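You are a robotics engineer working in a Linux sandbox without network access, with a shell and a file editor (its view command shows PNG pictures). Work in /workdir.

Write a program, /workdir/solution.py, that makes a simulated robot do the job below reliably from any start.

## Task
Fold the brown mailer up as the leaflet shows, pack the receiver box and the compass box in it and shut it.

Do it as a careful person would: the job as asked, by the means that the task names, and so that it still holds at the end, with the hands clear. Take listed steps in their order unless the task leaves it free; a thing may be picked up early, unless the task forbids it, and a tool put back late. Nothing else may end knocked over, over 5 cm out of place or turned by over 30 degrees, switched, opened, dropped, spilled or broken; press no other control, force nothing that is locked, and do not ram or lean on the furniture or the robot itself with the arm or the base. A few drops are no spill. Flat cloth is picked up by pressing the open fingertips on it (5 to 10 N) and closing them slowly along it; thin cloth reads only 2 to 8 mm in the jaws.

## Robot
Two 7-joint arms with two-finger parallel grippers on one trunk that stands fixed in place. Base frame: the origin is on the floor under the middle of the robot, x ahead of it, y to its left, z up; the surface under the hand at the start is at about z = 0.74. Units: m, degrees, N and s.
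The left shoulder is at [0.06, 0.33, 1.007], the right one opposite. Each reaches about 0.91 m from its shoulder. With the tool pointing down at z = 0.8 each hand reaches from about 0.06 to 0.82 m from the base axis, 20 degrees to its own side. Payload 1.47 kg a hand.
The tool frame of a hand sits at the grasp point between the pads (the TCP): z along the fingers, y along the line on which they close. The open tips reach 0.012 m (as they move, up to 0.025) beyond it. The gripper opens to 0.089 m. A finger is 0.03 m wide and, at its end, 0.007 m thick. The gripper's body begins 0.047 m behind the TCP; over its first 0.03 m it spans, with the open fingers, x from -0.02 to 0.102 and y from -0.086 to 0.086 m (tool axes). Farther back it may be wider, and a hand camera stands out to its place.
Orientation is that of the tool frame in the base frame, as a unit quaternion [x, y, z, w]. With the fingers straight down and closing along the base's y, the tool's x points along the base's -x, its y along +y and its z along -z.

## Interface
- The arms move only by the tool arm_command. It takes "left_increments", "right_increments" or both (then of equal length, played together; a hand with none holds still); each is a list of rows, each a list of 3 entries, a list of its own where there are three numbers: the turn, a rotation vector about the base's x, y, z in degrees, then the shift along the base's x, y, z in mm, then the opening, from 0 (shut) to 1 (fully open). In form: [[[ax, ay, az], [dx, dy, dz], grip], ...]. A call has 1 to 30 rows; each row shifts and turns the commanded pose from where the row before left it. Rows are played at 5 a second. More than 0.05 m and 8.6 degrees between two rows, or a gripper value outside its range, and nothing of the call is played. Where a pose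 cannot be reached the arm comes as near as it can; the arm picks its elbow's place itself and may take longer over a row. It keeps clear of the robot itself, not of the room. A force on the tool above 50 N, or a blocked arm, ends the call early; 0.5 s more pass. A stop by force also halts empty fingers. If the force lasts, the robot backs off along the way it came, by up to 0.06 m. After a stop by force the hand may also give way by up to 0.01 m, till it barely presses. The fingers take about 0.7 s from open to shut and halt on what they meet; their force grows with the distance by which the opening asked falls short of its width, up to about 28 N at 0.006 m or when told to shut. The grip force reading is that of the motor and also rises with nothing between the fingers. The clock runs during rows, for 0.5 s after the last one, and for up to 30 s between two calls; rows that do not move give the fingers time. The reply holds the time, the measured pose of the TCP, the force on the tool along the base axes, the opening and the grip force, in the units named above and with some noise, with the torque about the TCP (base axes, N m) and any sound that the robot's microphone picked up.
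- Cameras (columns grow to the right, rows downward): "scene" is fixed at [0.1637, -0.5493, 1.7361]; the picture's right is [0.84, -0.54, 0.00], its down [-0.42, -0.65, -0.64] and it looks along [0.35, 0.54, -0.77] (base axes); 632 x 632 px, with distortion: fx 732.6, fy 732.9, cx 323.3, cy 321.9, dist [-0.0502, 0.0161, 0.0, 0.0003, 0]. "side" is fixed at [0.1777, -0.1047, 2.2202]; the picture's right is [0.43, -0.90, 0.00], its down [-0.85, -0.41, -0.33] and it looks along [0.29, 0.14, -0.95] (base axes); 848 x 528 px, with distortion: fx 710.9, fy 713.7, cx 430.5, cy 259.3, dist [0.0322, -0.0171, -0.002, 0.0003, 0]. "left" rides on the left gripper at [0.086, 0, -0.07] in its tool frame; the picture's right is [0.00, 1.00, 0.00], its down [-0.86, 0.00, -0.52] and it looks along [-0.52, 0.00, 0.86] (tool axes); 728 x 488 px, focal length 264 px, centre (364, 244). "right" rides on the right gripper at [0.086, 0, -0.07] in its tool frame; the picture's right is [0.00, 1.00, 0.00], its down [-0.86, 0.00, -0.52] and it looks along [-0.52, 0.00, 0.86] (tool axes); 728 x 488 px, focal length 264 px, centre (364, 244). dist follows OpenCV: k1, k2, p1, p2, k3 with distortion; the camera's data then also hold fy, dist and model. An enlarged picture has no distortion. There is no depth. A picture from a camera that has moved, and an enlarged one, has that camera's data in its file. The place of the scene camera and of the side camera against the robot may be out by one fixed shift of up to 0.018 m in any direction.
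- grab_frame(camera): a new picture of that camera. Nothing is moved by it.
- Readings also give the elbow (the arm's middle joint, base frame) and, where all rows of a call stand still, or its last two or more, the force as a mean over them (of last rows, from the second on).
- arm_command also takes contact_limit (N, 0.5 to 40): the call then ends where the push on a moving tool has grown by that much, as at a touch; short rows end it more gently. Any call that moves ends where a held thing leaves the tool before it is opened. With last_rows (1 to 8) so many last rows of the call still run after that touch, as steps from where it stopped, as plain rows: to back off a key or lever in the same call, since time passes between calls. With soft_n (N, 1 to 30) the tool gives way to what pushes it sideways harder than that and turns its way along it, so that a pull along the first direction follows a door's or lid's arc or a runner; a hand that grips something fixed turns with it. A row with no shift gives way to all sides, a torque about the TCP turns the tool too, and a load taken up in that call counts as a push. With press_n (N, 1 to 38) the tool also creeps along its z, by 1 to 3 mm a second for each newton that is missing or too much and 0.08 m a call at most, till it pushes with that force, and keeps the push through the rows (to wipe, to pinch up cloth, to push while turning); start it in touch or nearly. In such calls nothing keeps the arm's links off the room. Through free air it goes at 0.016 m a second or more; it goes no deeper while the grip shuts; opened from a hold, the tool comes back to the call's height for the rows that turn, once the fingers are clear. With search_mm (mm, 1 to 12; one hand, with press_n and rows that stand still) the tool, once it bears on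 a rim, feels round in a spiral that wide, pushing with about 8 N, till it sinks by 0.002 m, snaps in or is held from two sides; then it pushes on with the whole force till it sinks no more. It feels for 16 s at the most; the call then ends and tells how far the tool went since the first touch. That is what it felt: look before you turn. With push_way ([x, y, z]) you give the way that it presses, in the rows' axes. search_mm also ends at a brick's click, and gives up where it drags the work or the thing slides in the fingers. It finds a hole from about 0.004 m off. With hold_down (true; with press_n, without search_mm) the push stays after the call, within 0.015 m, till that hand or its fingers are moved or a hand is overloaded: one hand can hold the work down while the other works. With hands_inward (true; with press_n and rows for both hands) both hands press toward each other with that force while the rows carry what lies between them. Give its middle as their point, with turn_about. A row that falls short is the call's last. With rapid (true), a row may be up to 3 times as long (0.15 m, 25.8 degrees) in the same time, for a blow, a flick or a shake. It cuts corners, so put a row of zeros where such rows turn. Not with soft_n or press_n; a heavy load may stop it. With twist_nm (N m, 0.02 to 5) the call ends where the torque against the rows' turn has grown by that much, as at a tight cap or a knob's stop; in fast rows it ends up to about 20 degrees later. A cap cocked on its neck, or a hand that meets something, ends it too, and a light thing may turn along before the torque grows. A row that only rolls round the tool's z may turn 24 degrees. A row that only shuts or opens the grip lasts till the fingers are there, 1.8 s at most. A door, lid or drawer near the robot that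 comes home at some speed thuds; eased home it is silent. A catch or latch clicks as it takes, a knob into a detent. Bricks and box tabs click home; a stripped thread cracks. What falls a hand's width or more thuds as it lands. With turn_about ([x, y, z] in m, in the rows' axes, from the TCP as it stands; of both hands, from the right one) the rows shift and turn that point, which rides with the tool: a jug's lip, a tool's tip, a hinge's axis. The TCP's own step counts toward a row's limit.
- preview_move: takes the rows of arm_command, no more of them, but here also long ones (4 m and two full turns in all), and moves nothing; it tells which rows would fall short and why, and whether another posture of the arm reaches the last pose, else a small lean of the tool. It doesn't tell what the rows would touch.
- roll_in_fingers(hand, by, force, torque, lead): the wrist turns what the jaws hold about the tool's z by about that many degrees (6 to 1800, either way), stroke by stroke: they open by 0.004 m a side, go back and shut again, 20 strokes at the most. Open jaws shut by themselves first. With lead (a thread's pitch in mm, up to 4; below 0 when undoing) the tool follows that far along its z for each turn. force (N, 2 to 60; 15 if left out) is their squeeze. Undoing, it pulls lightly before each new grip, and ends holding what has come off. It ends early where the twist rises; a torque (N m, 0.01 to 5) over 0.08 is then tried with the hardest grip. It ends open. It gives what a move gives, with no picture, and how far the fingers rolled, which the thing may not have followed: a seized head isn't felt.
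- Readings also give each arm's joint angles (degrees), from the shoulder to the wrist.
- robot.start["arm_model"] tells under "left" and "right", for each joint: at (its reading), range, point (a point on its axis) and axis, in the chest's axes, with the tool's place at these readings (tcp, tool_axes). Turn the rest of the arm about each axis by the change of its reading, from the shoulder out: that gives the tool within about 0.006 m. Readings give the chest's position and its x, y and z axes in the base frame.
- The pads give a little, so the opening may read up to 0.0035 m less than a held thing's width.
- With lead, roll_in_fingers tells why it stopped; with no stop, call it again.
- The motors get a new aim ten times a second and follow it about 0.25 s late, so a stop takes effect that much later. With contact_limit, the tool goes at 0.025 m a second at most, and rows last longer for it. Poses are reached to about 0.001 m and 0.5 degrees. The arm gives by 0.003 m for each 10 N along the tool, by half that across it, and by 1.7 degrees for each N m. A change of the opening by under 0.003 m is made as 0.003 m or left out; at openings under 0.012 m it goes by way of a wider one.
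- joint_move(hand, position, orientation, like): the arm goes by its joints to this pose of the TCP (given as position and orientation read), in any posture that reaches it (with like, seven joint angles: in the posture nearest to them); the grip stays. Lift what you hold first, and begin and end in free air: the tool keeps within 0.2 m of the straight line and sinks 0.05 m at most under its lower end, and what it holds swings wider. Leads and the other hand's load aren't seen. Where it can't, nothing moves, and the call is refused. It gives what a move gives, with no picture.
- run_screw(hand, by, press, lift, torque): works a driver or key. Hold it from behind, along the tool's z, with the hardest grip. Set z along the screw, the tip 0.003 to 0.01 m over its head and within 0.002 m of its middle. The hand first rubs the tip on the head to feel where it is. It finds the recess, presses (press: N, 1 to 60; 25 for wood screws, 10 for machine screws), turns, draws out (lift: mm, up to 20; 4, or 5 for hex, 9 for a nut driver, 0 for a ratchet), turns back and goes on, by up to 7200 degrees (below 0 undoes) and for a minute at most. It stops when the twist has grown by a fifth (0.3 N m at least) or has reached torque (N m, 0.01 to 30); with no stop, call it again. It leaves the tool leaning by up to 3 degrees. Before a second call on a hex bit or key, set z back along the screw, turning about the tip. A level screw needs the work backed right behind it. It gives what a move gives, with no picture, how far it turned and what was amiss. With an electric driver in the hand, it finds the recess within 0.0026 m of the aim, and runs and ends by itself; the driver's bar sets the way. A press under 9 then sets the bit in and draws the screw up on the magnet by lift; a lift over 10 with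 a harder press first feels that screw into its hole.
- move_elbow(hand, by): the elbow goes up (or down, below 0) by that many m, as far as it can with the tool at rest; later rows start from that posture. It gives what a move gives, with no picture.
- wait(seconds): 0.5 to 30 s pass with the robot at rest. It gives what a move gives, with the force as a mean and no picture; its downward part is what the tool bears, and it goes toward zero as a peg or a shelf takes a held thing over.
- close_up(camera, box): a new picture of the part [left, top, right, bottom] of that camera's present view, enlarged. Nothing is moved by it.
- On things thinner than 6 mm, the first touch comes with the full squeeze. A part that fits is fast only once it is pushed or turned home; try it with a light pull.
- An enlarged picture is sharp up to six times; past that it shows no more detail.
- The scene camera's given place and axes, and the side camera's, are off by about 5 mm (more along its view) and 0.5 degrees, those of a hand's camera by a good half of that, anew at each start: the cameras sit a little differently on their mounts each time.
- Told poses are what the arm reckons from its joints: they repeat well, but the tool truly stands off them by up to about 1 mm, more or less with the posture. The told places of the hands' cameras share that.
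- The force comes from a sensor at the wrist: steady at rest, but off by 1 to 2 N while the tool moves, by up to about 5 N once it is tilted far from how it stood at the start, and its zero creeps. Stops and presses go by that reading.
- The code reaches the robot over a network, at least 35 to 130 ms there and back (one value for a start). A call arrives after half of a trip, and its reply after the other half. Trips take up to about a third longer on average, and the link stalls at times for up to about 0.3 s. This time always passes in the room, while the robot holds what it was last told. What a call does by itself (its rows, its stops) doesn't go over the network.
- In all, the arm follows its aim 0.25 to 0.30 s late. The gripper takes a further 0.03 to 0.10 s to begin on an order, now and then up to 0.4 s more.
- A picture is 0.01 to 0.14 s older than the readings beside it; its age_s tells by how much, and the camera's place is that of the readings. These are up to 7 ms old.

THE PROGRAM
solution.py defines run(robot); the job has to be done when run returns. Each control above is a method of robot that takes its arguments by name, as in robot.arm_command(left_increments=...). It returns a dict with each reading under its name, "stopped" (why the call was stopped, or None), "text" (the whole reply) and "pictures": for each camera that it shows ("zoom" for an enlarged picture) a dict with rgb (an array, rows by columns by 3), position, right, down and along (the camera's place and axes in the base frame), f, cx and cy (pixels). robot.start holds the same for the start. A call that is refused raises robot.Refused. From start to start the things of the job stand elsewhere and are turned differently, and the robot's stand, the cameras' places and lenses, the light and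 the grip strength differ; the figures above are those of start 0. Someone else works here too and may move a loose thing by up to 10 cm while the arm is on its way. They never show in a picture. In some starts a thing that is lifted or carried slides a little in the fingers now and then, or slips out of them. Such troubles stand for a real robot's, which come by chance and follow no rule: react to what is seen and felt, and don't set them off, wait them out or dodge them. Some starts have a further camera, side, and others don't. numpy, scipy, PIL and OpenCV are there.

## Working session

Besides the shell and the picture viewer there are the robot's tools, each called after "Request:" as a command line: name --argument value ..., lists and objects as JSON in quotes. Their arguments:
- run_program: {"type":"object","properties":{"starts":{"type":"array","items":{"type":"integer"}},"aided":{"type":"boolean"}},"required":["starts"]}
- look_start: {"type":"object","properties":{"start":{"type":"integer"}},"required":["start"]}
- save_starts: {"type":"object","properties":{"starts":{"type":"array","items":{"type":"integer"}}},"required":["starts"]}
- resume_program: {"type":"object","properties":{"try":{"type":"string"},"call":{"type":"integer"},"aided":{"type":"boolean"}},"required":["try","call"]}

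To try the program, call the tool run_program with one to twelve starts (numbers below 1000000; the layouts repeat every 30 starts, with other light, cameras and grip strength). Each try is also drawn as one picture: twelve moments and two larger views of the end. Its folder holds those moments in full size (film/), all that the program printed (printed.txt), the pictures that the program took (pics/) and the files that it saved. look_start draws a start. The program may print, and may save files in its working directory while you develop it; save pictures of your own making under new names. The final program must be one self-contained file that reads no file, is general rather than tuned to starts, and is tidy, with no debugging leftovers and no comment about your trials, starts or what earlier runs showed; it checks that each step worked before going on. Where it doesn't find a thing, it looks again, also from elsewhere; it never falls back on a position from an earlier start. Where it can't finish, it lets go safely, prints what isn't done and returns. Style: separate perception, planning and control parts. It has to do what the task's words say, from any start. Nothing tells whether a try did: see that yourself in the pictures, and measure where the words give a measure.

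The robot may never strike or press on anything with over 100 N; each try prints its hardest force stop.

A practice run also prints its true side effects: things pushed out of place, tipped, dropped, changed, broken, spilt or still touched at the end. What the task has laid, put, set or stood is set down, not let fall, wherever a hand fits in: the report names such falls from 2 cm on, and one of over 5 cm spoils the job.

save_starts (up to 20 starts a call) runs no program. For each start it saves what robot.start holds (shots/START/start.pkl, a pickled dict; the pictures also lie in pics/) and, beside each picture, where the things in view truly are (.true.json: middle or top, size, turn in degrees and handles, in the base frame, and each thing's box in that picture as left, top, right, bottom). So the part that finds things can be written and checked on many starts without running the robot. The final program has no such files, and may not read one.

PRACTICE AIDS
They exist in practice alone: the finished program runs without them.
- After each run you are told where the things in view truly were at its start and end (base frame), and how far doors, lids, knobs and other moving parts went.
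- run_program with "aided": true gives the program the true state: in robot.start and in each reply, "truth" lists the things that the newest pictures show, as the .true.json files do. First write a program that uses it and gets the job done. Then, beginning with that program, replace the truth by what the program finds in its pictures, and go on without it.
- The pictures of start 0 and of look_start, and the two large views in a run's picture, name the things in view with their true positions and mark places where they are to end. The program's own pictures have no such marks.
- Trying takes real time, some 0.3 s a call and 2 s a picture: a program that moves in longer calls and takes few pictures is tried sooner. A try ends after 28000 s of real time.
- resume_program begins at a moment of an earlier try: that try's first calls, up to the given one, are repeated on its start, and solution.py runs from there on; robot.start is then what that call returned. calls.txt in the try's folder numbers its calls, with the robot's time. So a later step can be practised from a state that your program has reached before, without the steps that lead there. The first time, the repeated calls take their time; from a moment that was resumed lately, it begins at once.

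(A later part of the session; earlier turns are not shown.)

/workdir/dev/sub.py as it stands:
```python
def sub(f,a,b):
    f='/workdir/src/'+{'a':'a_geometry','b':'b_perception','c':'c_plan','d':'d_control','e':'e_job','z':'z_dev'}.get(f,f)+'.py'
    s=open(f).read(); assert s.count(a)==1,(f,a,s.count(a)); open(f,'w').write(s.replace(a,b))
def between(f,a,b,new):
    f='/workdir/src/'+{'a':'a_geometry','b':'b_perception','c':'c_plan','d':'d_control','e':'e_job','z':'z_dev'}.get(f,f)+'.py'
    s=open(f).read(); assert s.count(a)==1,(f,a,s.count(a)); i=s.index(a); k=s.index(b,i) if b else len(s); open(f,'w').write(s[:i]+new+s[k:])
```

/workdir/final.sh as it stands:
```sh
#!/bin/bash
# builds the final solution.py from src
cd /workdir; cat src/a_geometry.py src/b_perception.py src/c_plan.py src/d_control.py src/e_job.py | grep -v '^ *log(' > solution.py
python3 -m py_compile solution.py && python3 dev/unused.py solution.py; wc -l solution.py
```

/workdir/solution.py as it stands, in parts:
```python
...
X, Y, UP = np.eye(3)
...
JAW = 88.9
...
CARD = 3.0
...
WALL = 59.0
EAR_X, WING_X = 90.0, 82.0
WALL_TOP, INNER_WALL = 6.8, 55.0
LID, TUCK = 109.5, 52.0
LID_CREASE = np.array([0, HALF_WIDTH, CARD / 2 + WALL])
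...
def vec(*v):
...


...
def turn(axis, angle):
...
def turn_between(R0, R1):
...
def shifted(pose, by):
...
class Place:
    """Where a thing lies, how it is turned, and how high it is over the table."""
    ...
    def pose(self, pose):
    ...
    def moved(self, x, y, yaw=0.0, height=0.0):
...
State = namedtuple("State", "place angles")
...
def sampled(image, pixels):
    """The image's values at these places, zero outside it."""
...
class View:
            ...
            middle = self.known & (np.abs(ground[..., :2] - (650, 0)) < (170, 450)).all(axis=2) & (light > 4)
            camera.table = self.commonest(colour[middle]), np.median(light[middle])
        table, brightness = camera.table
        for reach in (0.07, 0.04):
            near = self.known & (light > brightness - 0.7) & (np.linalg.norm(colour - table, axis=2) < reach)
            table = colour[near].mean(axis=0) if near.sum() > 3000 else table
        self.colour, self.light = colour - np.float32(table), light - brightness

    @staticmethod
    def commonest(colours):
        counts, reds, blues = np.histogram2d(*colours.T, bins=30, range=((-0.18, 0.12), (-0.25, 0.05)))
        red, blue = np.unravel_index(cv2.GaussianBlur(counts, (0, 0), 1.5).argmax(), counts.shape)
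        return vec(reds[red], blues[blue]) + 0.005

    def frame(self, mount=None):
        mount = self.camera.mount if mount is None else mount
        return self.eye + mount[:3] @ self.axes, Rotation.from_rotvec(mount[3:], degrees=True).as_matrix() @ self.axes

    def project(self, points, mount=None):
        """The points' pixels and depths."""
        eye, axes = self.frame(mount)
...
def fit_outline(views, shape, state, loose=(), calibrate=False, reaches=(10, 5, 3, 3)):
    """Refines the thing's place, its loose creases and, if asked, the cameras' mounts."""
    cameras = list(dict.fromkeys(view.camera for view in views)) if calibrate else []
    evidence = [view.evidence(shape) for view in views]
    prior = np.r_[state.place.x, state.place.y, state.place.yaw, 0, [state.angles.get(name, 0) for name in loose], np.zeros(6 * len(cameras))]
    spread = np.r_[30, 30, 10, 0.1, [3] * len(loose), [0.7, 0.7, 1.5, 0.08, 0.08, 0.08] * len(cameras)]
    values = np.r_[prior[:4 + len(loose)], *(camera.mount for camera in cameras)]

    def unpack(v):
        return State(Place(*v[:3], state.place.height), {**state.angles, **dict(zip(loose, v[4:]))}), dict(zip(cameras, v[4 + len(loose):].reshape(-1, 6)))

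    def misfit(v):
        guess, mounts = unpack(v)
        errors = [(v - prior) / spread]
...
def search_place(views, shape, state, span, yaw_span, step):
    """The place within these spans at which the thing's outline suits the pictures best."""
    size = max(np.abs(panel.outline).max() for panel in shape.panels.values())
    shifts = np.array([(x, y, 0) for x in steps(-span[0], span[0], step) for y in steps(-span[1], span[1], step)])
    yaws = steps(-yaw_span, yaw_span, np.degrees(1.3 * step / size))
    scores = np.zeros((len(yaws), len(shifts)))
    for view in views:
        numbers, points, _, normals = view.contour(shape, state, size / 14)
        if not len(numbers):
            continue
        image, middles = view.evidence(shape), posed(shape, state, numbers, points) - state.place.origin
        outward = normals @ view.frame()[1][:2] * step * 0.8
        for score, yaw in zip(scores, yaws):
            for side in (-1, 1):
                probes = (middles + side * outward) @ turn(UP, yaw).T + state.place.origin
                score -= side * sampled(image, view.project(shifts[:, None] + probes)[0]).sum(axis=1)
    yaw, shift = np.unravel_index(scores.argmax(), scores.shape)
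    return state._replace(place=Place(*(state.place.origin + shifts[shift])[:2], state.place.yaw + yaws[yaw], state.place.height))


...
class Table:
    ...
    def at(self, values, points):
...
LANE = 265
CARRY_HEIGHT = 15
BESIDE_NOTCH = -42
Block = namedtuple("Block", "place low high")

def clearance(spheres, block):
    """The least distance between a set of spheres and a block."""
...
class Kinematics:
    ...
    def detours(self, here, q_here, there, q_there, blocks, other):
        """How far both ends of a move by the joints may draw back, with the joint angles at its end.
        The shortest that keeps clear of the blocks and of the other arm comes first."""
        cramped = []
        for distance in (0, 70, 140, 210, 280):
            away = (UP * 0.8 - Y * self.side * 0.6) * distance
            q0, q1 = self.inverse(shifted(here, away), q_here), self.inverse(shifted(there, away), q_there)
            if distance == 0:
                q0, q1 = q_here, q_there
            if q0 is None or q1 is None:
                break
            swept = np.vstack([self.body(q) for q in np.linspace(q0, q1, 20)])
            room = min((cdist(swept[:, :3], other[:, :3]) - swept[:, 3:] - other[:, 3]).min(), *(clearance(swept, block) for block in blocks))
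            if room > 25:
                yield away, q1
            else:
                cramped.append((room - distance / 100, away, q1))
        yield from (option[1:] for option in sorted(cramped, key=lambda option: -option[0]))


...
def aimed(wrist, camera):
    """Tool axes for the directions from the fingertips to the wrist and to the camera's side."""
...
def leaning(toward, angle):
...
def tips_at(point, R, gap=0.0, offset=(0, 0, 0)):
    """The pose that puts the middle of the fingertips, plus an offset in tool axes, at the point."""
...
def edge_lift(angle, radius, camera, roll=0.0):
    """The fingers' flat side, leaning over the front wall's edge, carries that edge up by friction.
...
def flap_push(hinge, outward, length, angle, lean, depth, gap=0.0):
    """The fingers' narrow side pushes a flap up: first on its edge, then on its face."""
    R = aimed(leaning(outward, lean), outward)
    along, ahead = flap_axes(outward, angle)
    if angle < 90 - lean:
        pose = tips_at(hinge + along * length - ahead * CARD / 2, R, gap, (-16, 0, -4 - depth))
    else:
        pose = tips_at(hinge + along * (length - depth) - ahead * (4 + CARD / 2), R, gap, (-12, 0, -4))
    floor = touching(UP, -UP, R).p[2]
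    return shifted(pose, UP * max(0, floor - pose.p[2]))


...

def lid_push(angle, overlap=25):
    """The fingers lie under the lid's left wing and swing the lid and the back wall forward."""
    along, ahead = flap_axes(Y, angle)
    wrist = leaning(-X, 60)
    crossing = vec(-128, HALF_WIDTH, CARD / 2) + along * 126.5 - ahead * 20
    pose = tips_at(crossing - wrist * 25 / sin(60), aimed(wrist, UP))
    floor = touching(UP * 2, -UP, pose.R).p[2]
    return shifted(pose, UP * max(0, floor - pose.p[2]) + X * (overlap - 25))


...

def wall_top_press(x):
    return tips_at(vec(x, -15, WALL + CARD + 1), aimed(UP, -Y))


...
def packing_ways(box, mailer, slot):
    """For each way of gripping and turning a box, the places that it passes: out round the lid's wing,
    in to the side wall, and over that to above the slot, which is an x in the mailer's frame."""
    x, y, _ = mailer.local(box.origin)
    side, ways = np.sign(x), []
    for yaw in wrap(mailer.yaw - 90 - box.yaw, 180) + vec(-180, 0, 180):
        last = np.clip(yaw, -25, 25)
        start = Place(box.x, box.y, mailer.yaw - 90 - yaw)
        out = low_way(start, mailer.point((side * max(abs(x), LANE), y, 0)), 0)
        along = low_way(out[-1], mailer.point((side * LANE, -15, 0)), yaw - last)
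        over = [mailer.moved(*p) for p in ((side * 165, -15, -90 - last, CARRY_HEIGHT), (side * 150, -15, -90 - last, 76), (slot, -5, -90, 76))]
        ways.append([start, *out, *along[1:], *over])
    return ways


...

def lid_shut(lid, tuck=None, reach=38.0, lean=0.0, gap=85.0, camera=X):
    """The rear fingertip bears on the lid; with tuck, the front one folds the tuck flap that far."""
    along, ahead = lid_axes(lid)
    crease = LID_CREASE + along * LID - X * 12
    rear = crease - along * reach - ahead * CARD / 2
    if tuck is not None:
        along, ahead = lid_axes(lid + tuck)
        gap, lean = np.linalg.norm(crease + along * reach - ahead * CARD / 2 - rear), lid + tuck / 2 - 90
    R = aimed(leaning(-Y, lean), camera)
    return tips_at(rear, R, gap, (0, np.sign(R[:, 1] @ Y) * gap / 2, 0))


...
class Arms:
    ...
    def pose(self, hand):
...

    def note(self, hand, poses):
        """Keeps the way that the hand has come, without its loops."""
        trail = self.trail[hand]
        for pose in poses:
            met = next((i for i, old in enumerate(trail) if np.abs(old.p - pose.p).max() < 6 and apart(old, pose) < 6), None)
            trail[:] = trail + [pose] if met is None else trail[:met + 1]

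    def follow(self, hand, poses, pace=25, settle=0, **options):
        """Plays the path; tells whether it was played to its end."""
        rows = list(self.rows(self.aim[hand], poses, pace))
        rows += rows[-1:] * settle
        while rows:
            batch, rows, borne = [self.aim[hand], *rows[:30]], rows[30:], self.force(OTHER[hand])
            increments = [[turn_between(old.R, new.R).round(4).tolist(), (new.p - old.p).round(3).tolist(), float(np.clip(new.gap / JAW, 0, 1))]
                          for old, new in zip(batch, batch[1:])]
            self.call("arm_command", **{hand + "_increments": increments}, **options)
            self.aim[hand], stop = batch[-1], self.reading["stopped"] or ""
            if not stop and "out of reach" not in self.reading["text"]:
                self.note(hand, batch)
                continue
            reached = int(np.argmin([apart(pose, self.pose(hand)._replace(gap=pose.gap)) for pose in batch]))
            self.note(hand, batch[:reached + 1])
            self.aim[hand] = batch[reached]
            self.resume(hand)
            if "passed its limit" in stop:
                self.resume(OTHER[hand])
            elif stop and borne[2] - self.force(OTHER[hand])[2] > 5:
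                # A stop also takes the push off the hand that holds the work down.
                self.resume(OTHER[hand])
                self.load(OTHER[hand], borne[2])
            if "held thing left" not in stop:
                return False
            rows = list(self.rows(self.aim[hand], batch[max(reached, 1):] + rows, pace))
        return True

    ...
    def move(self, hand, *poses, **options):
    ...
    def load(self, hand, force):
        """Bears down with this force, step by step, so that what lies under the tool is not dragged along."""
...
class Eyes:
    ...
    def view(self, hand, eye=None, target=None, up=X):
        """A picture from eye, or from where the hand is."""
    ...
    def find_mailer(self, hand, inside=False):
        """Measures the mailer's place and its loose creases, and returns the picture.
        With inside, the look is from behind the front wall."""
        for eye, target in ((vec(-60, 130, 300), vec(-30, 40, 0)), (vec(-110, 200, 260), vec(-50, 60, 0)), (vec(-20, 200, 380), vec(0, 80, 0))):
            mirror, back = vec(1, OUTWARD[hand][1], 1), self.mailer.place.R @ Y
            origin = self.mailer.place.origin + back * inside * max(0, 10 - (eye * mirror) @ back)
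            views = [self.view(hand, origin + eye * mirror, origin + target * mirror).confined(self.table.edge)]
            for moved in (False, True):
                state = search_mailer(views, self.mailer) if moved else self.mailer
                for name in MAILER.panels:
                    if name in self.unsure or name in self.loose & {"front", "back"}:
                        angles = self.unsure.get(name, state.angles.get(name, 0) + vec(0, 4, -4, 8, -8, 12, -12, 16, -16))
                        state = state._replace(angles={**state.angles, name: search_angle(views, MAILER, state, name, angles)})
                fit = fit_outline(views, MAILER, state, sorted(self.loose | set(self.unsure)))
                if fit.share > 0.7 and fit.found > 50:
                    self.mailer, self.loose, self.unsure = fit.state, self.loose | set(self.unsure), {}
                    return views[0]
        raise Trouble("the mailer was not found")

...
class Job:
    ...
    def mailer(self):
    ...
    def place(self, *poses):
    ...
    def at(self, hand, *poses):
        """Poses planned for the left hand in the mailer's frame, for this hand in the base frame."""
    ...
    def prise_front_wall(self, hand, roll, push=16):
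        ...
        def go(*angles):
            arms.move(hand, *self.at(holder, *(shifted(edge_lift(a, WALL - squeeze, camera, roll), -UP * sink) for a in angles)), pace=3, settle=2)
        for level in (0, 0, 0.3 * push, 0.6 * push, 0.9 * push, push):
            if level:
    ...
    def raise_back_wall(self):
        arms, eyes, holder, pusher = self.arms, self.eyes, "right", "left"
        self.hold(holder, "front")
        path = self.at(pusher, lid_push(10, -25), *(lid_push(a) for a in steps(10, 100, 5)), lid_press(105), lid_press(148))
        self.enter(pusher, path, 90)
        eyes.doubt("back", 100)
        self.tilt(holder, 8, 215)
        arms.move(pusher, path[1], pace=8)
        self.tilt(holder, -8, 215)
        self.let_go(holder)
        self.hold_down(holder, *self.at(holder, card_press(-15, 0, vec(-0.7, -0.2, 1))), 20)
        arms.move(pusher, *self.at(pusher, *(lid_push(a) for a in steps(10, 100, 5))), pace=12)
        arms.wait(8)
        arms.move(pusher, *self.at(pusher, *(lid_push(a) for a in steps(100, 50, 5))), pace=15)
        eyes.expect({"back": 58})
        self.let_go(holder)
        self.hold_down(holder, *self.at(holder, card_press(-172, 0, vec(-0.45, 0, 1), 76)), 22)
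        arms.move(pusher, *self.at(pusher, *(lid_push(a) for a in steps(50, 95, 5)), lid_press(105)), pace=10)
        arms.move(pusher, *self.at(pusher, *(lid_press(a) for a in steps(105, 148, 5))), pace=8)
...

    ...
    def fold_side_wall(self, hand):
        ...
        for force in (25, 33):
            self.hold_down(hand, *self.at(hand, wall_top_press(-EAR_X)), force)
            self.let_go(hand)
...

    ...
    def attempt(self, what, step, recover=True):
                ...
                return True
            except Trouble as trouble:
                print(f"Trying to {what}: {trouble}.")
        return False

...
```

```bash
cd /workdir; cp -r src src_bak64; python3 - <<'E'
exec(open('dev/sub.py').read())
sub('a','LID, TUCK = 109.5, 52.0','LID = 109.5')
sub('b','''    prior = np.r_[state.place.x, state.place.y, state.place.yaw, 0, [state.angles.get(name, 0) for name in loose], np.zeros(6 * len(cameras))]
''','''    angles = [state.angles.get(name, 0) for name in loose]
    prior = np.r_[state.place.x, state.place.y, state.place.yaw, 0, angles, np.zeros(6 * len(cameras))]
''')
sub('b','''    """Refines the thing's place, its loose creases and, if asked, the cameras' mounts."""
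''','''    """Refines the thing's place, its loose creases and, if asked, the cameras' mounts.
    The unknowns are x, y, yaw, a bias common to all edges, the creases' angles and the mounts."""
''')
sub('b','''        return State(Place(*v[:3], state.place.height), {**state.angles, **dict(zip(loose, v[4:]))}), dict(zip(cameras, v[4 + len(loose):].reshape(-1, 6)))
''','''        guess = State(Place(*v[:3], state.place.height), {**state.angles, **dict(zip(loose, v[4:]))})
        return guess, dict(zip(cameras, v[4 + len(loose):].reshape(-1, 6)))
''')
sub('b','''        for score, yaw in zip(scores, yaws):
            for side in (-1, 1):
                probes = (middles + side * outward) @ turn(UP, yaw).T + state.place.origin
                score -= side * sampled(image, view.project(shifts[:, None] + probes)[0]).sum(axis=1)
''','''        for (row, yaw), side in product(enumerate(yaws), (-1, 1)):
            probes = (middles + side * outward) @ turn(UP, yaw).T + state.place.origin
            scores[row] -= side * sampled(image, view.project(shifts[:, None] + probes)[0]).sum(axis=1)
''')
sub('c','''            room = min((cdist(swept[:, :3], other[:, :3]) - swept[:, 3:] - other[:, 3]).min(), *(clearance(swept, block) for block in blocks))
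''','''            between_arms = (cdist(swept[:, :3], other[:, :3]) - swept[:, 3:] - other[:, 3]).min()
            room = min(between_arms, *(clearance(swept, block) for block in blocks))
''')
sub('c','''        over = [mailer.moved(*p) for p in ((side * 165, -15, -90 - last, CARRY_HEIGHT), (side * 150, -15, -90 - last, 76), (slot, -5, -90, 76))]
''','''        over = [mailer.moved(side * 165, -15, -90 - last, CARRY_HEIGHT), mailer.moved(side * 150, -15, -90 - last, OVER_WALL),
                mailer.moved(slot, -5, -90, OVER_WALL)]
''')
sub('c','CARRY_HEIGHT = 15\n','CARRY_HEIGHT, OVER_WALL = 15, 76\n')
sub('c','def lid_shut(lid, tuck=None, reach=38.0, lean=0.0, gap=85.0, camera=X):','def lid_shut(lid, tuck=None, reach=38.0, lean=0.0):')
sub('c','''    rear = crease - along * reach - ahead * CARD / 2
''','''    rear, gap = crease - along * reach - ahead * CARD / 2, 85.0
''')
sub('c','    R = aimed(leaning(-Y, lean), camera)\n','    R = aimed(leaning(-Y, lean), X)\n')
sub('c','''def wall_top_press(x):
    return tips_at(vec(x, -15, WALL + CARD + 1), aimed(UP, -Y))''','''def wall_top_press():
    """The fingertips on top of the left wall, to press its tabs home."""
    return tips_at(vec(-EAR_X, -15, WALL + CARD + 1), aimed(UP, -Y))''')
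sub('e','wall_top_press(-EAR_X)','wall_top_press()')
sub('c','def lid_push(angle, overlap=25):','def lid_push(angle):')
sub('c','shifted(pose, UP * max(0, floor - pose.p[2]) + X * (overlap - 25))','shifted(pose, UP * max(0, floor - pose.p[2]))')
sub('e','lid_push(10, -25)','shifted(lid_push(10), -X * 50)')
sub('d','''            increments = [[turn_between(old.R, new.R).round(4).tolist(), (new.p - old.p).round(3).tolist(), float(np.clip(new.gap / JAW, 0, 1))]
                          for old, new in zip(batch, batch[1:])]
''','''            increments = [self.increment(old, new) for old, new in zip(batch, batch[1:])]
''')
sub('d','''    def note(self, hand, poses):''','''    @staticmethod
    def increment(old, new):
        return [turn_between(old.R, new.R).round(4).tolist(), (new.p - old.p).round(3).tolist(), float(np.clip(new.gap / JAW, 0, 1))]

    def note(self, hand, poses):''')
sub('d','''        for eye, target in ((vec(-60, 130, 300), vec(-30, 40, 0)), (vec(-110, 200, 260), vec(-50, 60, 0)), (vec(-20, 200, 380), vec(0, 80, 0))):
''','''        for eye, target in MAILER_LOOKS:
''')
sub('c','Block = namedtuple','MAILER_LOOKS = np.array([((-60, 130, 300), (-30, 40, 0)), ((-110, 200, 260), (-50, 60, 0)), ((-20, 200, 380), (0, 80, 0))])\nBlock = namedtuple')
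sub('e','''            arms.move(hand, *self.at(holder, *(shifted(edge_lift(a, WALL - squeeze, camera, roll), -UP * sink) for a in angles)), pace=3, settle=2)
''','''            poses = [shifted(edge_lift(a, WALL - squeeze, camera, roll), -UP * sink) for a in angles]
            arms.move(hand, *self.at(holder, *poses), pace=3, settle=2)
''')
sub('e','            except Trouble as trouble:\n','            except (Trouble, ValueError, cv2.error) as trouble:\n')
E
./final.sh; grep -n "^[A-Z_, ]* = " solution.py | cut -c1-110
```

```text
unused def run
undefined set()
long lines []
['        logs = np.log(cv2.GaussianBlur(picture["rgb"].astype(np.float32), (0, 0), 0.6) + 4)']
1675 solution.py
20:X, Y, UP = np.eye(3)
21:HANDS = ("left", "right")
22:SIDE = {"left": -1, "right": 1}
23:OUTWARD = {"left": Y, "right": -Y}
24:OTHER = {"left": "right", "right": "left"}
25:TABLE = 740.0
26:JAW = 88.9
27:CAMERA_PLACE, CAMERA_TILT = np.array([86.0, 0, -70]), 31.2
29:CARD = 3.0
30:HALF_LENGTH, HALF_WIDTH = 93.2, 56.5
31:WALL = 59.0
32:EAR_X, WING_X = 90.0, 82.0
33:WALL_TOP, INNER_WALL = 6.8, 55.0
34:LID = 109.5
35:LID_CREASE = np.array([0, HALF_WIDTH, CARD / 2 + WALL])
87:    R = turn(axis, angle)
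166:MAILER = Shape(mailer_panels(), CARD, vec(0.20, -0.26), False)
167:BOX_WIDTH = {"receiver": 45, "compass": 52}
168:BOXES = {"receiver": box_shape(75, BOX_WIDTH["receiver"], 16, vec(-0.10, 0.16)),
447:    CELL = 4.0
448:    GRID = np.stack(np.meshgrid(np.arange(200, 1000, CELL), np.arange(-700, 700, CELL), [TABLE], indexing=
483:HAND_SHAPE = [((0, 0, 8), (0, 0, -25), 16), ((0, -36, -45), (0, 36, -45), 17), ((0, -25, -72), (0, 25, -72
485:LEAST_BEND = 38
486:BOX_ROOM = 55
487:LANE = 265
488:CARRY_HEIGHT, OVER_WALL = 15, 76
489:BESIDE_NOTCH = -42
490:MAILER_LOOKS = np.array([((-60, 130, 300), (-30, 40, 0)), ((-110, 200, 260), (-50, 60, 0)), ((-20, 200, 38
528:            R = R @ turns[i]
540:            J = np.vstack([np.cross(axes, p - points).T / 300, axes.T])
632:    R = aimed(-along, up) @ turn(Y, CAMERA_TILT)
644:    R = aimed(leaning(Y, 6 + roll * min(angle, 20)), camera)
652:    R = aimed(leaning(outward, lean), outward)
704:    R = aimed(leaning(-X, 50) - Y * (0.15 if end > 0 else 0), -Y)
737:    R = aimed(leaning(-X, lean), -Y)
815:    R = aimed(leaning(-X, 68), -Y)
827:    R = aimed(leaning(-Y, lean), X)
1168:SETTING = 15
1169:TRIES = 6
1170:SLOT = {"receiver": -31.5, "compass": 31.5}
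```

```bash
cd /workdir; python3 - <<'E'
import json,glob
z=set()
for f in glob.glob('shots/*/pics/*scene*.true.json'):
    d=json.load(open(f)); d=d if isinstance(d,list) else d.get('things',d)
    for t in d:
        if t['name'] in('brown mailer','receiver box'): z.add((t['name'],t['centre'][2],tuple(t['size'])))
print(z)
E
cp solution.py final_v1.py
```

```text
{('brown mailer', 0.741, (0.186, 0.113, 0.003)), ('receiver box', 0.748, (0.075, 0.045, 0.016))}
```

Request:
run_program --starts '[45,47,48,49,50,51,52,53,55,56,57,59]'

```text
start 45: the program ran to its end; ended at 515 s after 249 calls; force stops 0; side effects: none; picture: runs/065_start45/film.png
truly, at the start (base frame, m): brown mailer middle [0.496, 0.076, 0.741], turned -115.0 degrees; receiver box middle [0.486, 0.338, 0.748], turned 47.0 degrees; brown mailer inside top [0.5, 0.075, 0.743], turned -115.0 degrees; compass box middle [0.558, -0.251, 0.748], turned -44.0 degrees; brown mailer left front ear middle [0.467, 0.216, 0.741], turned to -0.0 degrees (shut 90.0, open 0.0); brown mailer left outer wall middle [0.547, 0.188, 0.741], turned to -0.0 degrees (shut 90.0, open 0.0); brown mailer left wall top middle [0.561, 0.218, 0.741], turned to 0.0 degrees (shut 90.0, open 0.0); brown mailer left inner wall middle [0.575, 0.247, 0.741], turned to 0.0 degrees (shut 90.0, open 0.0); brown mailer front wall middle [0.418, 0.112, 0.741], turned to 0.0 degrees (shut 90.0, open 0.0); brown mailer right inner wall middle [0.417, -0.094, 0.741], turned to 0.0 degrees (shut 90.0, open 0.0); brown mailer right wall top middle [0.431, -0.065, 0.741], turned to 0.0 degrees (shut 90.0, open 0.0); brown mailer right outer wall middle [0.444, -0.035, 0.741], turned to -0.0 degrees (shut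 90.0, open 0.0); brown mailer right back ear middle [0.525, -0.063, 0.741], turned to 0.0 degrees (shut 90.0, open 0.0); brown mailer left back ear middle [0.621, 0.145, 0.741], turned to 0.0 degrees (shut 90.0, open 0.0); brown mailer right front ear middle [0.371, 0.008, 0.741], turned to -0.0 degrees (shut 90.0, open 0.0); brown mailer right lid wing middle [0.608, -0.09, 0.741], turned to 0.0 degrees (shut 90.0, open 0.0)
truly, at the end (base frame, m): brown mailer middle [0.496, 0.076, 0.742], turned -115.0 degrees; receiver box middle [0.486, 0.338, 0.748], turned 47.0 degrees; brown mailer inside top [0.5, 0.074, 0.743], turned -115.0 degrees; compass box middle [0.689, -0.276, 0.748], turned -44.0 degrees; brown mailer left front ear middle [0.468, 0.216, 0.742], turned to 0.0 degrees (shut 90.0, open 0.0); brown mailer left inner wall middle [0.576, 0.247, 0.742], turned to -0.0 degrees (shut 90.0, open 0.0); brown mailer left wall top middle [0.562, 0.217, 0.742], turned to -0.0 degrees (shut 90.0, open 0.0); brown mailer left outer wall middle [0.548, 0.188, 0.742], turned to 0.1 degrees (shut 90.0, open 0.0); ball bearing middle [0.695, -0.505, 0.763], turned -90.0 degrees; brown mailer front wall middle [0.419, 0.112, 0.742], turned to 0.0 degrees (shut 90.0, open 0.0); brown mailer right inner wall middle [0.417, -0.095, 0.742], turned to -0.0 degrees (shut 90.0, open 0.0); brown mailer left back ear middle [0.622, 0.145, 0.742], turned to 0.0 degrees (shut 90.0, open 0.0); ball bearing middle [0.695, -0.61, 0.763], turned -90.0 degrees; brown mailer right wall top middle [0.431, -0.065, 0.742], turned to -0.0 degrees (shut 90.0, open 0.0); brown mailer right back ear middle [0.525, -0.064, 0.742], turned to 0.0 degrees (shut 90.0, open 0.0); brown mailer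 right lid wing middle [0.608, -0.09, 0.742], turned to 0.0 degrees (shut 90.0, open 0.0)
truly, parts that move: brown mailer left front ear turns from 90 (shut) to 0 (open) degrees: -0 at the start, -0 to -0 on the way, 0 at the end; brown mailer left outer wall turns from 90 (shut) to 0 (open) degrees: -0 at the start, -0 to 0.1 on the way, 0.1 at the end; brown mailer left wall top turns from 90 (shut) to 0 (open) degrees: 0 at the start, 0 to 0 on the way, -0 at the end; brown mailer left inner wall turns from 90 (shut) to 0 (open) degrees: 0 at the start, 0 to 0 on the way, -0 at the end; brown mailer front wall turns from 90 (shut) to 0 (open) degrees: 0 at the start, 0 to 0 on the way, 0 at the end; brown mailer right inner wall turns from 90 (shut) to 0 (open) degrees: 0 at the start, 0 to 0 on the way, -0 at the end; brown mailer right wall top turns from 90 (shut) to 0 (open) degrees: 0 at the start, 0 to 0 on the way, -0 at the end; brown mailer right outer wall turns from 90 (shut) to 0 (open) degrees: -0 at the start, -0 to -0 on the way, 0 at the end
Trying to raise the front wall: the right hand was stopped: out of reach.
Trying to raise the front wall: the right hand was stopped: out of reach.
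Trying to raise the front wall: the right hand was stopped: out of reach.
Trying to raise the front wall: the right hand was stopped: out of reach.
Trying to raise the front wall: the right hand was stopped: out of reach.
Trying to raise the front wall: the right hand was stopped: out of reach.
Not done: raise the front wall; turn the blank; raise the back wall; move the mailer in from the edge; fold in a left ear; fold in a left ear; fold in a right ear; fold in a right ear; roll the left side wall; roll the right side wall; pack the receiver box; pack the compass box; fold the tuck flap; fold the left wing; fold the right wing; shut the lid.

start 47: the program ran to its end; ended at 1366 s after 593 calls; force stops 0; side effects: none; picture: runs/065_start47/film.png
truly, at the start (base frame, m): brown mailer middle [0.591, -0.026, 0.741], turned -13.0 degrees; receiver box middle [0.598, 0.345, 0.748], turned 108.0 degrees; brown mailer inside top [0.592, -0.022, 0.743], turned -13.0 degrees; compass box middle [0.675, -0.291, 0.748], turned -55.0 degrees; brown mailer left lid wing middle [0.528, 0.164, 0.741], turned to 0.0 degrees (shut 90.0, open 0.0); brown mailer left back ear middle [0.498, 0.082, 0.741], turned to 0.0 degrees (shut 90.0, open 0.0); brown mailer left inner wall middle [0.408, 0.015, 0.741], turned to -0.0 degrees (shut 90.0, open 0.0); brown mailer left wall top middle [0.439, 0.008, 0.741], turned to -0.0 degrees (shut 90.0, open 0.0); brown mailer left outer wall middle [0.471, 0.001, 0.741], turned to -0.0 degrees (shut 90.0, open 0.0); brown mailer lid middle [0.629, 0.14, 0.741], turned to -0.0 degrees (shut 90.0, open 0.0); brown mailer tuck flap middle [0.647, 0.219, 0.741], turned to -0.0 degrees (shut 90.0, open 0.0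); brown mailer back wall middle [0.61, 0.058, 0.741], turned to -0.0 degrees (shut 90.0, open 0.0)
truly, at the end (base frame, m): brown mailer middle [0.528, -0.031, 0.741], turned -90.0 degrees; receiver box middle [0.526, 0.003, 0.751], turned 0.0 degrees; brown mailer inside top [0.532, -0.031, 0.743], turned -90.0 degrees; compass box middle [0.526, -0.063, 0.751], turned 0.0 degrees; brown mailer right wall top middle [0.528, -0.121, 0.801], turned to 88.9 degrees (shut 90.0, open 0.0); brown mailer right front ear middle [0.496, -0.121, 0.77], turned to 89.5 degrees (shut 90.0, open 0.0); brown mailer right outer wall middle [0.528, -0.124, 0.771], turned to 89.5 degrees (shut 90.0, open 0.0); brown mailer right inner wall middle [0.528, -0.117, 0.772], turned to 90.4 degrees (shut 90.0, open 0.0); brown mailer right lid wing middle [0.528, -0.113, 0.777], turned to 89.0 degrees (shut 90.0, open 0.0); brown mailer right back ear middle [0.559, -0.121, 0.769], turned to 89.5 degrees (shut 90.0, open 0.0); brown mailer left wall top middle [0.528, 0.059, 0.801], turned to 87.8 degrees (shut 90.0, open 0.0); brown mailer left front ear middle [0.496, 0.059, 0.77], turned to 89.5 degrees (shut 90.0, open 0.0); brown mailer left outer wall middle [0.528, 0.063, 0.771], turned to 89.5 degrees (shut 90.0, open 0.0); brown mailer left inner wall middle [0.528, 0.056, 0.772], turned to 91.5 degrees (shut 90.0, open 0.0); brown mailer left lid wing middle [0.528, 0.052, 0.777], turned to 89.0 degrees (shut 90.0, open 0.0); brown mailer lid middle [0.528, -0.031, 0.798], turned to 91.2 degrees (shut 90.0, open 0.0)
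truly, parts that move: brown mailer left lid wing turns from 90 (shut) to 0 (open) degrees: 0 at the start, -23.3 to 146.2 on the way, 89 at the end; brown mailer left back ear turns from 90 (shut) to 0 (open) degrees: 0 at the start, -13.4 to 151.6 on the way, 89.5 at the end; brown mailer left inner wall turns from 90 (shut) to 0 (open) degrees: -0 at the start, -0 to 109 on the way, 91.5 at the end; brown mailer left wall top turns from 90 (shut) to 0 (open) degrees: -0 at the start, -0 to 98.9 on the way, 87.8 at the end; brown mailer left outer wall turns from 90 (shut) to 0 (open) degrees: -0 at the start, -0 to 94.3 on the way, 89.5 at the end; brown mailer lid turns from 90 (shut) to 0 (open) degrees: -0 at the start, -2.4 to 91.2 on the way, 91.2 at the end; brown mailer tuck flap turns from 90 (shut) to 0 (open) degrees: -0 at the start, -0.4 to 111.2 on the way, 88.4 at the end; brown mailer back wall turns from 90 (shut) to 0 (open) degrees: -0 at the start, -0 to 142.5 on the way, 91.2 at the end
The mailer is folded, packed and shut.

start 48: the program ran to its end; ended at 1394 s after 595 calls; force stops 0; side effects: none; picture: runs/065_start48/film.png
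truly, at the start (base frame, m): brown mailer middle [0.55, -0.076, 0.741], turned -9.0 degrees; receiver box middle [0.556, 0.267, 0.748], turned -15.0 degrees; brown mailer inside top [0.551, -0.072, 0.743], turned -9.0 degrees; compass box middle [0.592, -0.363, 0.748], turned -57.0 degrees; brown mailer front wall middle [0.536, -0.161, 0.741], turned to 0.0 degrees (shut 90.0, open 0.0); brown mailer right front ear middle [0.65, -0.178, 0.741], turned to -0.0 degrees (shut 90.0, open 0.0); brown mailer left front ear middle [0.423, -0.142, 0.741], turned to -0.0 degrees (shut 90.0, open 0.0); brown mailer right outer wall middle [0.671, -0.096, 0.741], turned to -0.0 degrees (shut 90.0, open 0.0); brown mailer left lid wing middle [0.475, 0.109, 0.741], turned to 0.0 degrees (shut 90.0, open 0.0); brown mailer right wall top middle [0.704, -0.101, 0.741], turned to 0.0 degrees (shut 90.0, open 0.0); brown mailer left outer wall middle [0.429, -0.057, 0.741], turned to -0.0 degrees (shut 90.0, open 0.0); brown mailer left back ear middle [0.45, 0.025, 0.741], turned to 0.0 degrees (shut 90.0, open 0.0); brown mailer right inner wall middle [0.736, -0.106, 0.741], turned to 0.0 degrees (shut 90.0, open 0.0); brown mailer lid middle [0.577, 0.092, 0.741], turned to -0.0 degrees (shut 90.0, open 0.0); brown mailer left wall top middle [0.396, -0.052, 0.741], turned to -0.0 degrees (shut 90.0, open 0.0); brown mailer tuck flap middle [0.59, 0.172, 0.741], turned to -0.0 degrees (shut 90.0, open 0.0)
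truly, at the end (base frame, m): brown mailer middle [0.511, 0.0, 0.741], turned -90.0 degrees; receiver box middle [0.51, 0.029, 0.751], turned 180.0 degrees; brown mailer inside top [0.515, 0.0, 0.743], turned -90.0 degrees; compass box middle [0.511, -0.032, 0.751], turned -1.0 degrees; brown mailer right wall top middle [0.51, -0.09, 0.801], turned to 88.3 degrees (shut 90.0, open 0.0); brown mailer left wall top middle [0.511, 0.09, 0.801], turned to 90.4 degrees (shut 90.0, open 0.0); brown mailer right front ear middle [0.478, -0.09, 0.77], turned to 89.5 degrees (shut 90.0, open 0.0); brown mailer left front ear middle [0.479, 0.09, 0.77], turned to 89.5 degrees (shut 90.0, open 0.0); brown mailer right outer wall middle [0.51, -0.094, 0.771], turned to 89.5 degrees (shut 90.0, open 0.0); brown mailer left outer wall middle [0.511, 0.094, 0.771], turned to 89.5 degrees (shut 90.0, open 0.0); brown mailer right inner wall middle [0.51, -0.086, 0.772], turned to 91.0 degrees (shut 90.0, open 0.0); brown mailer right lid wing middle [0.51, -0.082, 0.777], turned to 89.0 degrees (shut 90.0, open 0.0); brown mailer left inner wall middle [0.511, 0.086, 0.771], turned to 88.9 degrees (shut 90.0, open 0.0); brown mailer left lid wing middle [0.512, 0.082, 0.777], turned to 89.0 degrees (shut 90.0, open 0.0); brown mailer right back ear middle [0.541, -0.09, 0.769], turned to 89.5 degrees (shut 90.0, open 0.0); brown mailer left back ear middle [0.542, 0.09, 0.769], turned to 89.5 degrees (shut 90.0, open 0.0)
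truly, parts that move: brown mailer front wall turns from 90 (shut) to 0 (open) degrees: 0 at the start, 0 to 141.5 on the way, 89.2 at the end; brown mailer right front ear turns from 90 (shut) to 0 (open) degrees: -0 at the start, -13.9 to 150.1 on the way, 89.5 at the end; brown mailer left front ear turns from 90 (shut) to 0 (open) degrees: -0 at the start, -13.9 to 152.6 on the way, 89.5 at the end; brown mailer right outer wall turns from 90 (shut) to 0 (open) degrees: -0 at the start, -0 to 90.4 on the way, 89.5 at the end; brown mailer left lid wing turns from 90 (shut) to 0 (open) degrees: 0 at the start, -22.3 to 145.7 on the way, 89 at the end; brown mailer right wall top turns from 90 (shut) to 0 (open) degrees: 0 at the start, -0.8 to 99.2 on the way, 88.3 at the end; brown mailer left outer wall turns from 90 (shut) to 0 (open) degrees: -0 at the start, -0 to 94.2 on the way, 89.5 at the end; brown mailer left back ear turns from 90 (shut) to 0 (open) degrees: 0 at the start, -13.9 to 149 on the way, 89.5 at the end
The mailer is folded, packed and shut.

start 49: the program ran to its end; ended at 1437 s after 634 calls; force stops 0; side effects: none; picture: runs/065_start49/film.png
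truly, at the start (base frame, m): brown mailer middle [0.545, 0.12, 0.741], turned 0.0 degrees; receiver box middle [0.574, 0.463, 0.748], turned -81.0 degrees; brown mailer inside top [0.545, 0.124, 0.743], turned 0.0 degrees; compass box middle [0.615, -0.21, 0.748], turned 70.0 degrees; brown mailer left lid wing middle [0.441, 0.291, 0.741], turned to 0.0 degrees (shut 90.0, open 0.0); brown mailer left front ear middle [0.43, 0.035, 0.741], turned to -0.0 degrees (shut 90.0, open 0.0); brown mailer front wall middle [0.545, 0.034, 0.741], turned to 0.0 degrees (shut 90.0, open 0.0); brown mailer left back ear middle [0.43, 0.205, 0.741], turned to 0.0 degrees (shut 90.0, open 0.0); brown mailer lid middle [0.545, 0.291, 0.741], turned to -0.0 degrees (shut 90.0, open 0.0); brown mailer tuck flap middle [0.545, 0.371, 0.741], turned to -0.0 degrees (shut 90.0, open 0.0); brown mailer back wall middle [0.545, 0.206, 0.741], turned to -0.0 degrees (shut 90.0, open 0.0); brown mailer left outer wall middle [0.422, 0.12, 0.741], turned to -0.0 degrees (shut 90.0, open 0.0); brown mailer left wall top middle [0.389, 0.12, 0.741], turned to -0.0 degrees (shut 90.0, open 0.0); brown mailer left inner wall middle [0.357, 0.12, 0.741], turned to -0.0 degrees (shut 90.0, open 0.0); brown mailer right front ear middle [0.66, 0.036, 0.741], turned to -0.0 degrees (shut 90.0, open 0.0); brown mailer right lid wing middle [0.649, 0.292, 0.741], turned to 0.0 degrees (shut 90.0, open 0.0)
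truly, at the end (base frame, m): brown mailer middle [0.511, -0.003, 0.741], turned -90.0 degrees; receiver box middle [0.51, 0.03, 0.751], turned -180.0 degrees; brown mailer inside top [0.515, -0.003, 0.743], turned -90.0 degrees; compass box middle [0.51, -0.036, 0.751], turned 180.0 degrees; brown mailer right wall top middle [0.511, -0.093, 0.801], turned to 87.4 degrees (shut 90.0, open 0.0); brown mailer left wall top middle [0.51, 0.087, 0.801], turned to 89.3 degrees (shut 90.0, open 0.0); brown mailer right front ear middle [0.479, -0.093, 0.77], turned to 89.5 degrees (shut 90.0, open 0.0); brown mailer right outer wall middle [0.511, -0.097, 0.771], turned to 89.5 degrees (shut 90.0, open 0.0); brown mailer left front ear middle [0.478, 0.087, 0.77], turned to 89.5 degrees (shut 90.0, open 0.0); brown mailer left outer wall middle [0.51, 0.091, 0.771], turned to 89.5 degrees (shut 90.0, open 0.0); brown mailer right inner wall middle [0.511, -0.089, 0.772], turned to 91.9 degrees (shut 90.0, open 0.0); brown mailer right lid wing middle [0.512, -0.085, 0.777], turned to 89.0 degrees (shut 90.0, open 0.0); brown mailer left inner wall middle [0.51, 0.083, 0.772], turned to 90.0 degrees (shut 90.0, open 0.0); brown mailer left lid wing middle [0.511, 0.079, 0.777], turned to 89.0 degrees (shut 90.0, open 0.0); ball bearing middle [0.745, -0.405, 0.763], turned -90.0 degrees; brown mailer right back ear middle [0.542, -0.093, 0.769], turned to 89.5 degrees (shut 90.0, open 0.0)
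truly, parts that move: brown mailer left lid wing turns from 90 (shut) to 0 (open) degrees: 0 at the start, -23.5 to 147.1 on the way, 89 at the end; brown mailer left front ear turns from 90 (shut) to 0 (open) degrees: -0 at the start, -12.2 to 153.1 on the way, 89.5 at the end; brown mailer front wall turns from 90 (shut) to 0 (open) degrees: 0 at the start, 0 to 140.7 on the way, 89.4 at the end; brown mailer left back ear turns from 90 (shut) to 0 (open) degrees: 0 at the start, -14.1 to 150.5 on the way, 89.5 at the end; brown mailer lid turns from 90 (shut) to 0 (open) degrees: -0 at the start, -2.5 to 91.5 on the way, 91.5 at the end; brown mailer tuck flap turns from 90 (shut) to 0 (open) degrees: -0 at the start, -1.2 to 114.1 on the way, 88.1 at the end; brown mailer back wall turns from 90 (shut) to 0 (open) degrees: -0 at the start, -0 to 142.8 on the way, 90.9 at the end; brown mailer left outer wall turns from 90 (shut) to 0 (open) degrees: -0 at the start, -0 to 94.2 on the way, 89.5 at the end
Trying to shut the lid: the lid stands at 52 degrees.
The mailer is folded, packed and shut.

start 50: the program ran to its end; ended at 1397 s after 594 calls; force stops 0; side effects: none; picture: runs/065_start50/film.png
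truly, at the start (base frame, m): brown mailer middle [0.528, -0.028, 0.741], turned 13.0 degrees; receiver box middle [0.564, 0.258, 0.748], turned 123.0 degrees; brown mailer inside top [0.527, -0.024, 0.743], turned 13.0 degrees; compass box middle [0.499, -0.367, 0.748], turned 51.0 degrees; brown mailer left front ear middle [0.434, -0.136, 0.741], turned to -0.0 degrees (shut 90.0, open 0.0); brown mailer front wall middle [0.547, -0.111, 0.741], turned to 0.0 degrees (shut 90.0, open 0.0); brown mailer left wall top middle [0.376, -0.062, 0.741], turned to -0.0 degrees (shut 90.0, open 0.0); brown mailer left outer wall middle [0.408, -0.055, 0.741], turned to -0.0 degrees (shut 90.0, open 0.0); brown mailer left inner wall middle [0.344, -0.069, 0.741], turned to -0.0 degrees (shut 90.0, open 0.0); brown mailer right front ear middle [0.658, -0.085, 0.741], turned to -0.0 degrees (shut 90.0, open 0.0); brown mailer left back ear middle [0.397, 0.03, 0.741], turned to 0.0 degrees (shut 90.0, open 0.0); brown mailer back wall middle [0.509, 0.056, 0.741], turned to -0.0 degrees (shut 90.0, open 0.0); brown mailer right outer wall middle [0.648, -0.001, 0.741], turned to -0.0 degrees (shut 90.0, open 0.0)
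truly, at the end (base frame, m): brown mailer middle [0.509, -0.001, 0.741], turned -90.0 degrees; receiver box middle [0.509, 0.033, 0.751], turned 0.0 degrees; brown mailer inside top [0.513, -0.001, 0.743], turned -90.0 degrees; compass box middle [0.509, -0.033, 0.751], turned 180.0 degrees; brown mailer right wall top middle [0.509, -0.091, 0.801], turned to 89.4 degrees (shut 90.0, open 0.0); brown mailer left wall top middle [0.509, 0.089, 0.801], turned to 88.6 degrees (shut 90.0, open 0.0); brown mailer right front ear middle [0.477, -0.091, 0.77], turned to 89.5 degrees (shut 90.0, open 0.0); brown mailer left front ear middle [0.477, 0.089, 0.77], turned to 89.5 degrees (shut 90.0, open 0.0); brown mailer right outer wall middle [0.509, -0.094, 0.771], turned to 89.5 degrees (shut 90.0, open 0.0); brown mailer left outer wall middle [0.509, 0.093, 0.771], turned to 89.5 degrees (shut 90.0, open 0.0); brown mailer right inner wall middle [0.509, -0.087, 0.772], turned to 89.9 degrees (shut 90.0, open 0.0); brown mailer right lid wing middle [0.51, -0.083, 0.777], turned to 89.0 degrees (shut 90.0, open 0.0); brown mailer left inner wall middle [0.509, 0.086, 0.772], turned to 90.7 degrees (shut 90.0, open 0.0); brown mailer left lid wing middle [0.51, 0.082, 0.777], turned to 89.0 degrees (shut 90.0, open 0.0); brown mailer right back ear middle [0.54, -0.091, 0.769], turned to 89.5 degrees (shut 90.0, open 0.0); brown mailer left back ear middle [0.54, 0.089, 0.769], turned to 89.5 degrees (shut 90.0, open 0.0)
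truly, parts that move: brown mailer left front ear turns from 90 (shut) to 0 (open) degrees: -0 at the start, -11.4 to 150.9 on the way, 89.5 at the end; brown mailer front wall turns from 90 (shut) to 0 (open) degrees: 0 at the start, 0 to 140.3 on the way, 89.2 at the end; brown mailer left wall top turns from 90 (shut) to 0 (open) degrees: -0 at the start, -0 to 98.6 on the way, 88.6 at the end; brown mailer left outer wall turns from 90 (shut) to 0 (open) degrees: -0 at the start, -0 to 94 on the way, 89.5 at the end; brown mailer left inner wall turns from 90 (shut) to 0 (open) degrees: -0 at the start, -0 to 108.2 on the way, 90.7 at the end; brown mailer right front ear turns from 90 (shut) to 0 (open) degrees: -0 at the start, -11.4 to 151.7 on the way, 89.5 at the end; brown mailer left back ear turns from 90 (shut) to 0 (open) degrees: 0 at the start, -12.4 to 150.2 on the way, 89.5 at the end; brown mailer back wall turns from 90 (shut) to 0 (open) degrees: -0 at the start, -0 to 142 on the way, 91.2 at the end
The mailer is folded, packed and shut.

start 51: the program ran to its end; ended at 1475 s after 639 calls; force stops 0; side effects: none; picture: runs/065_start51/film.png
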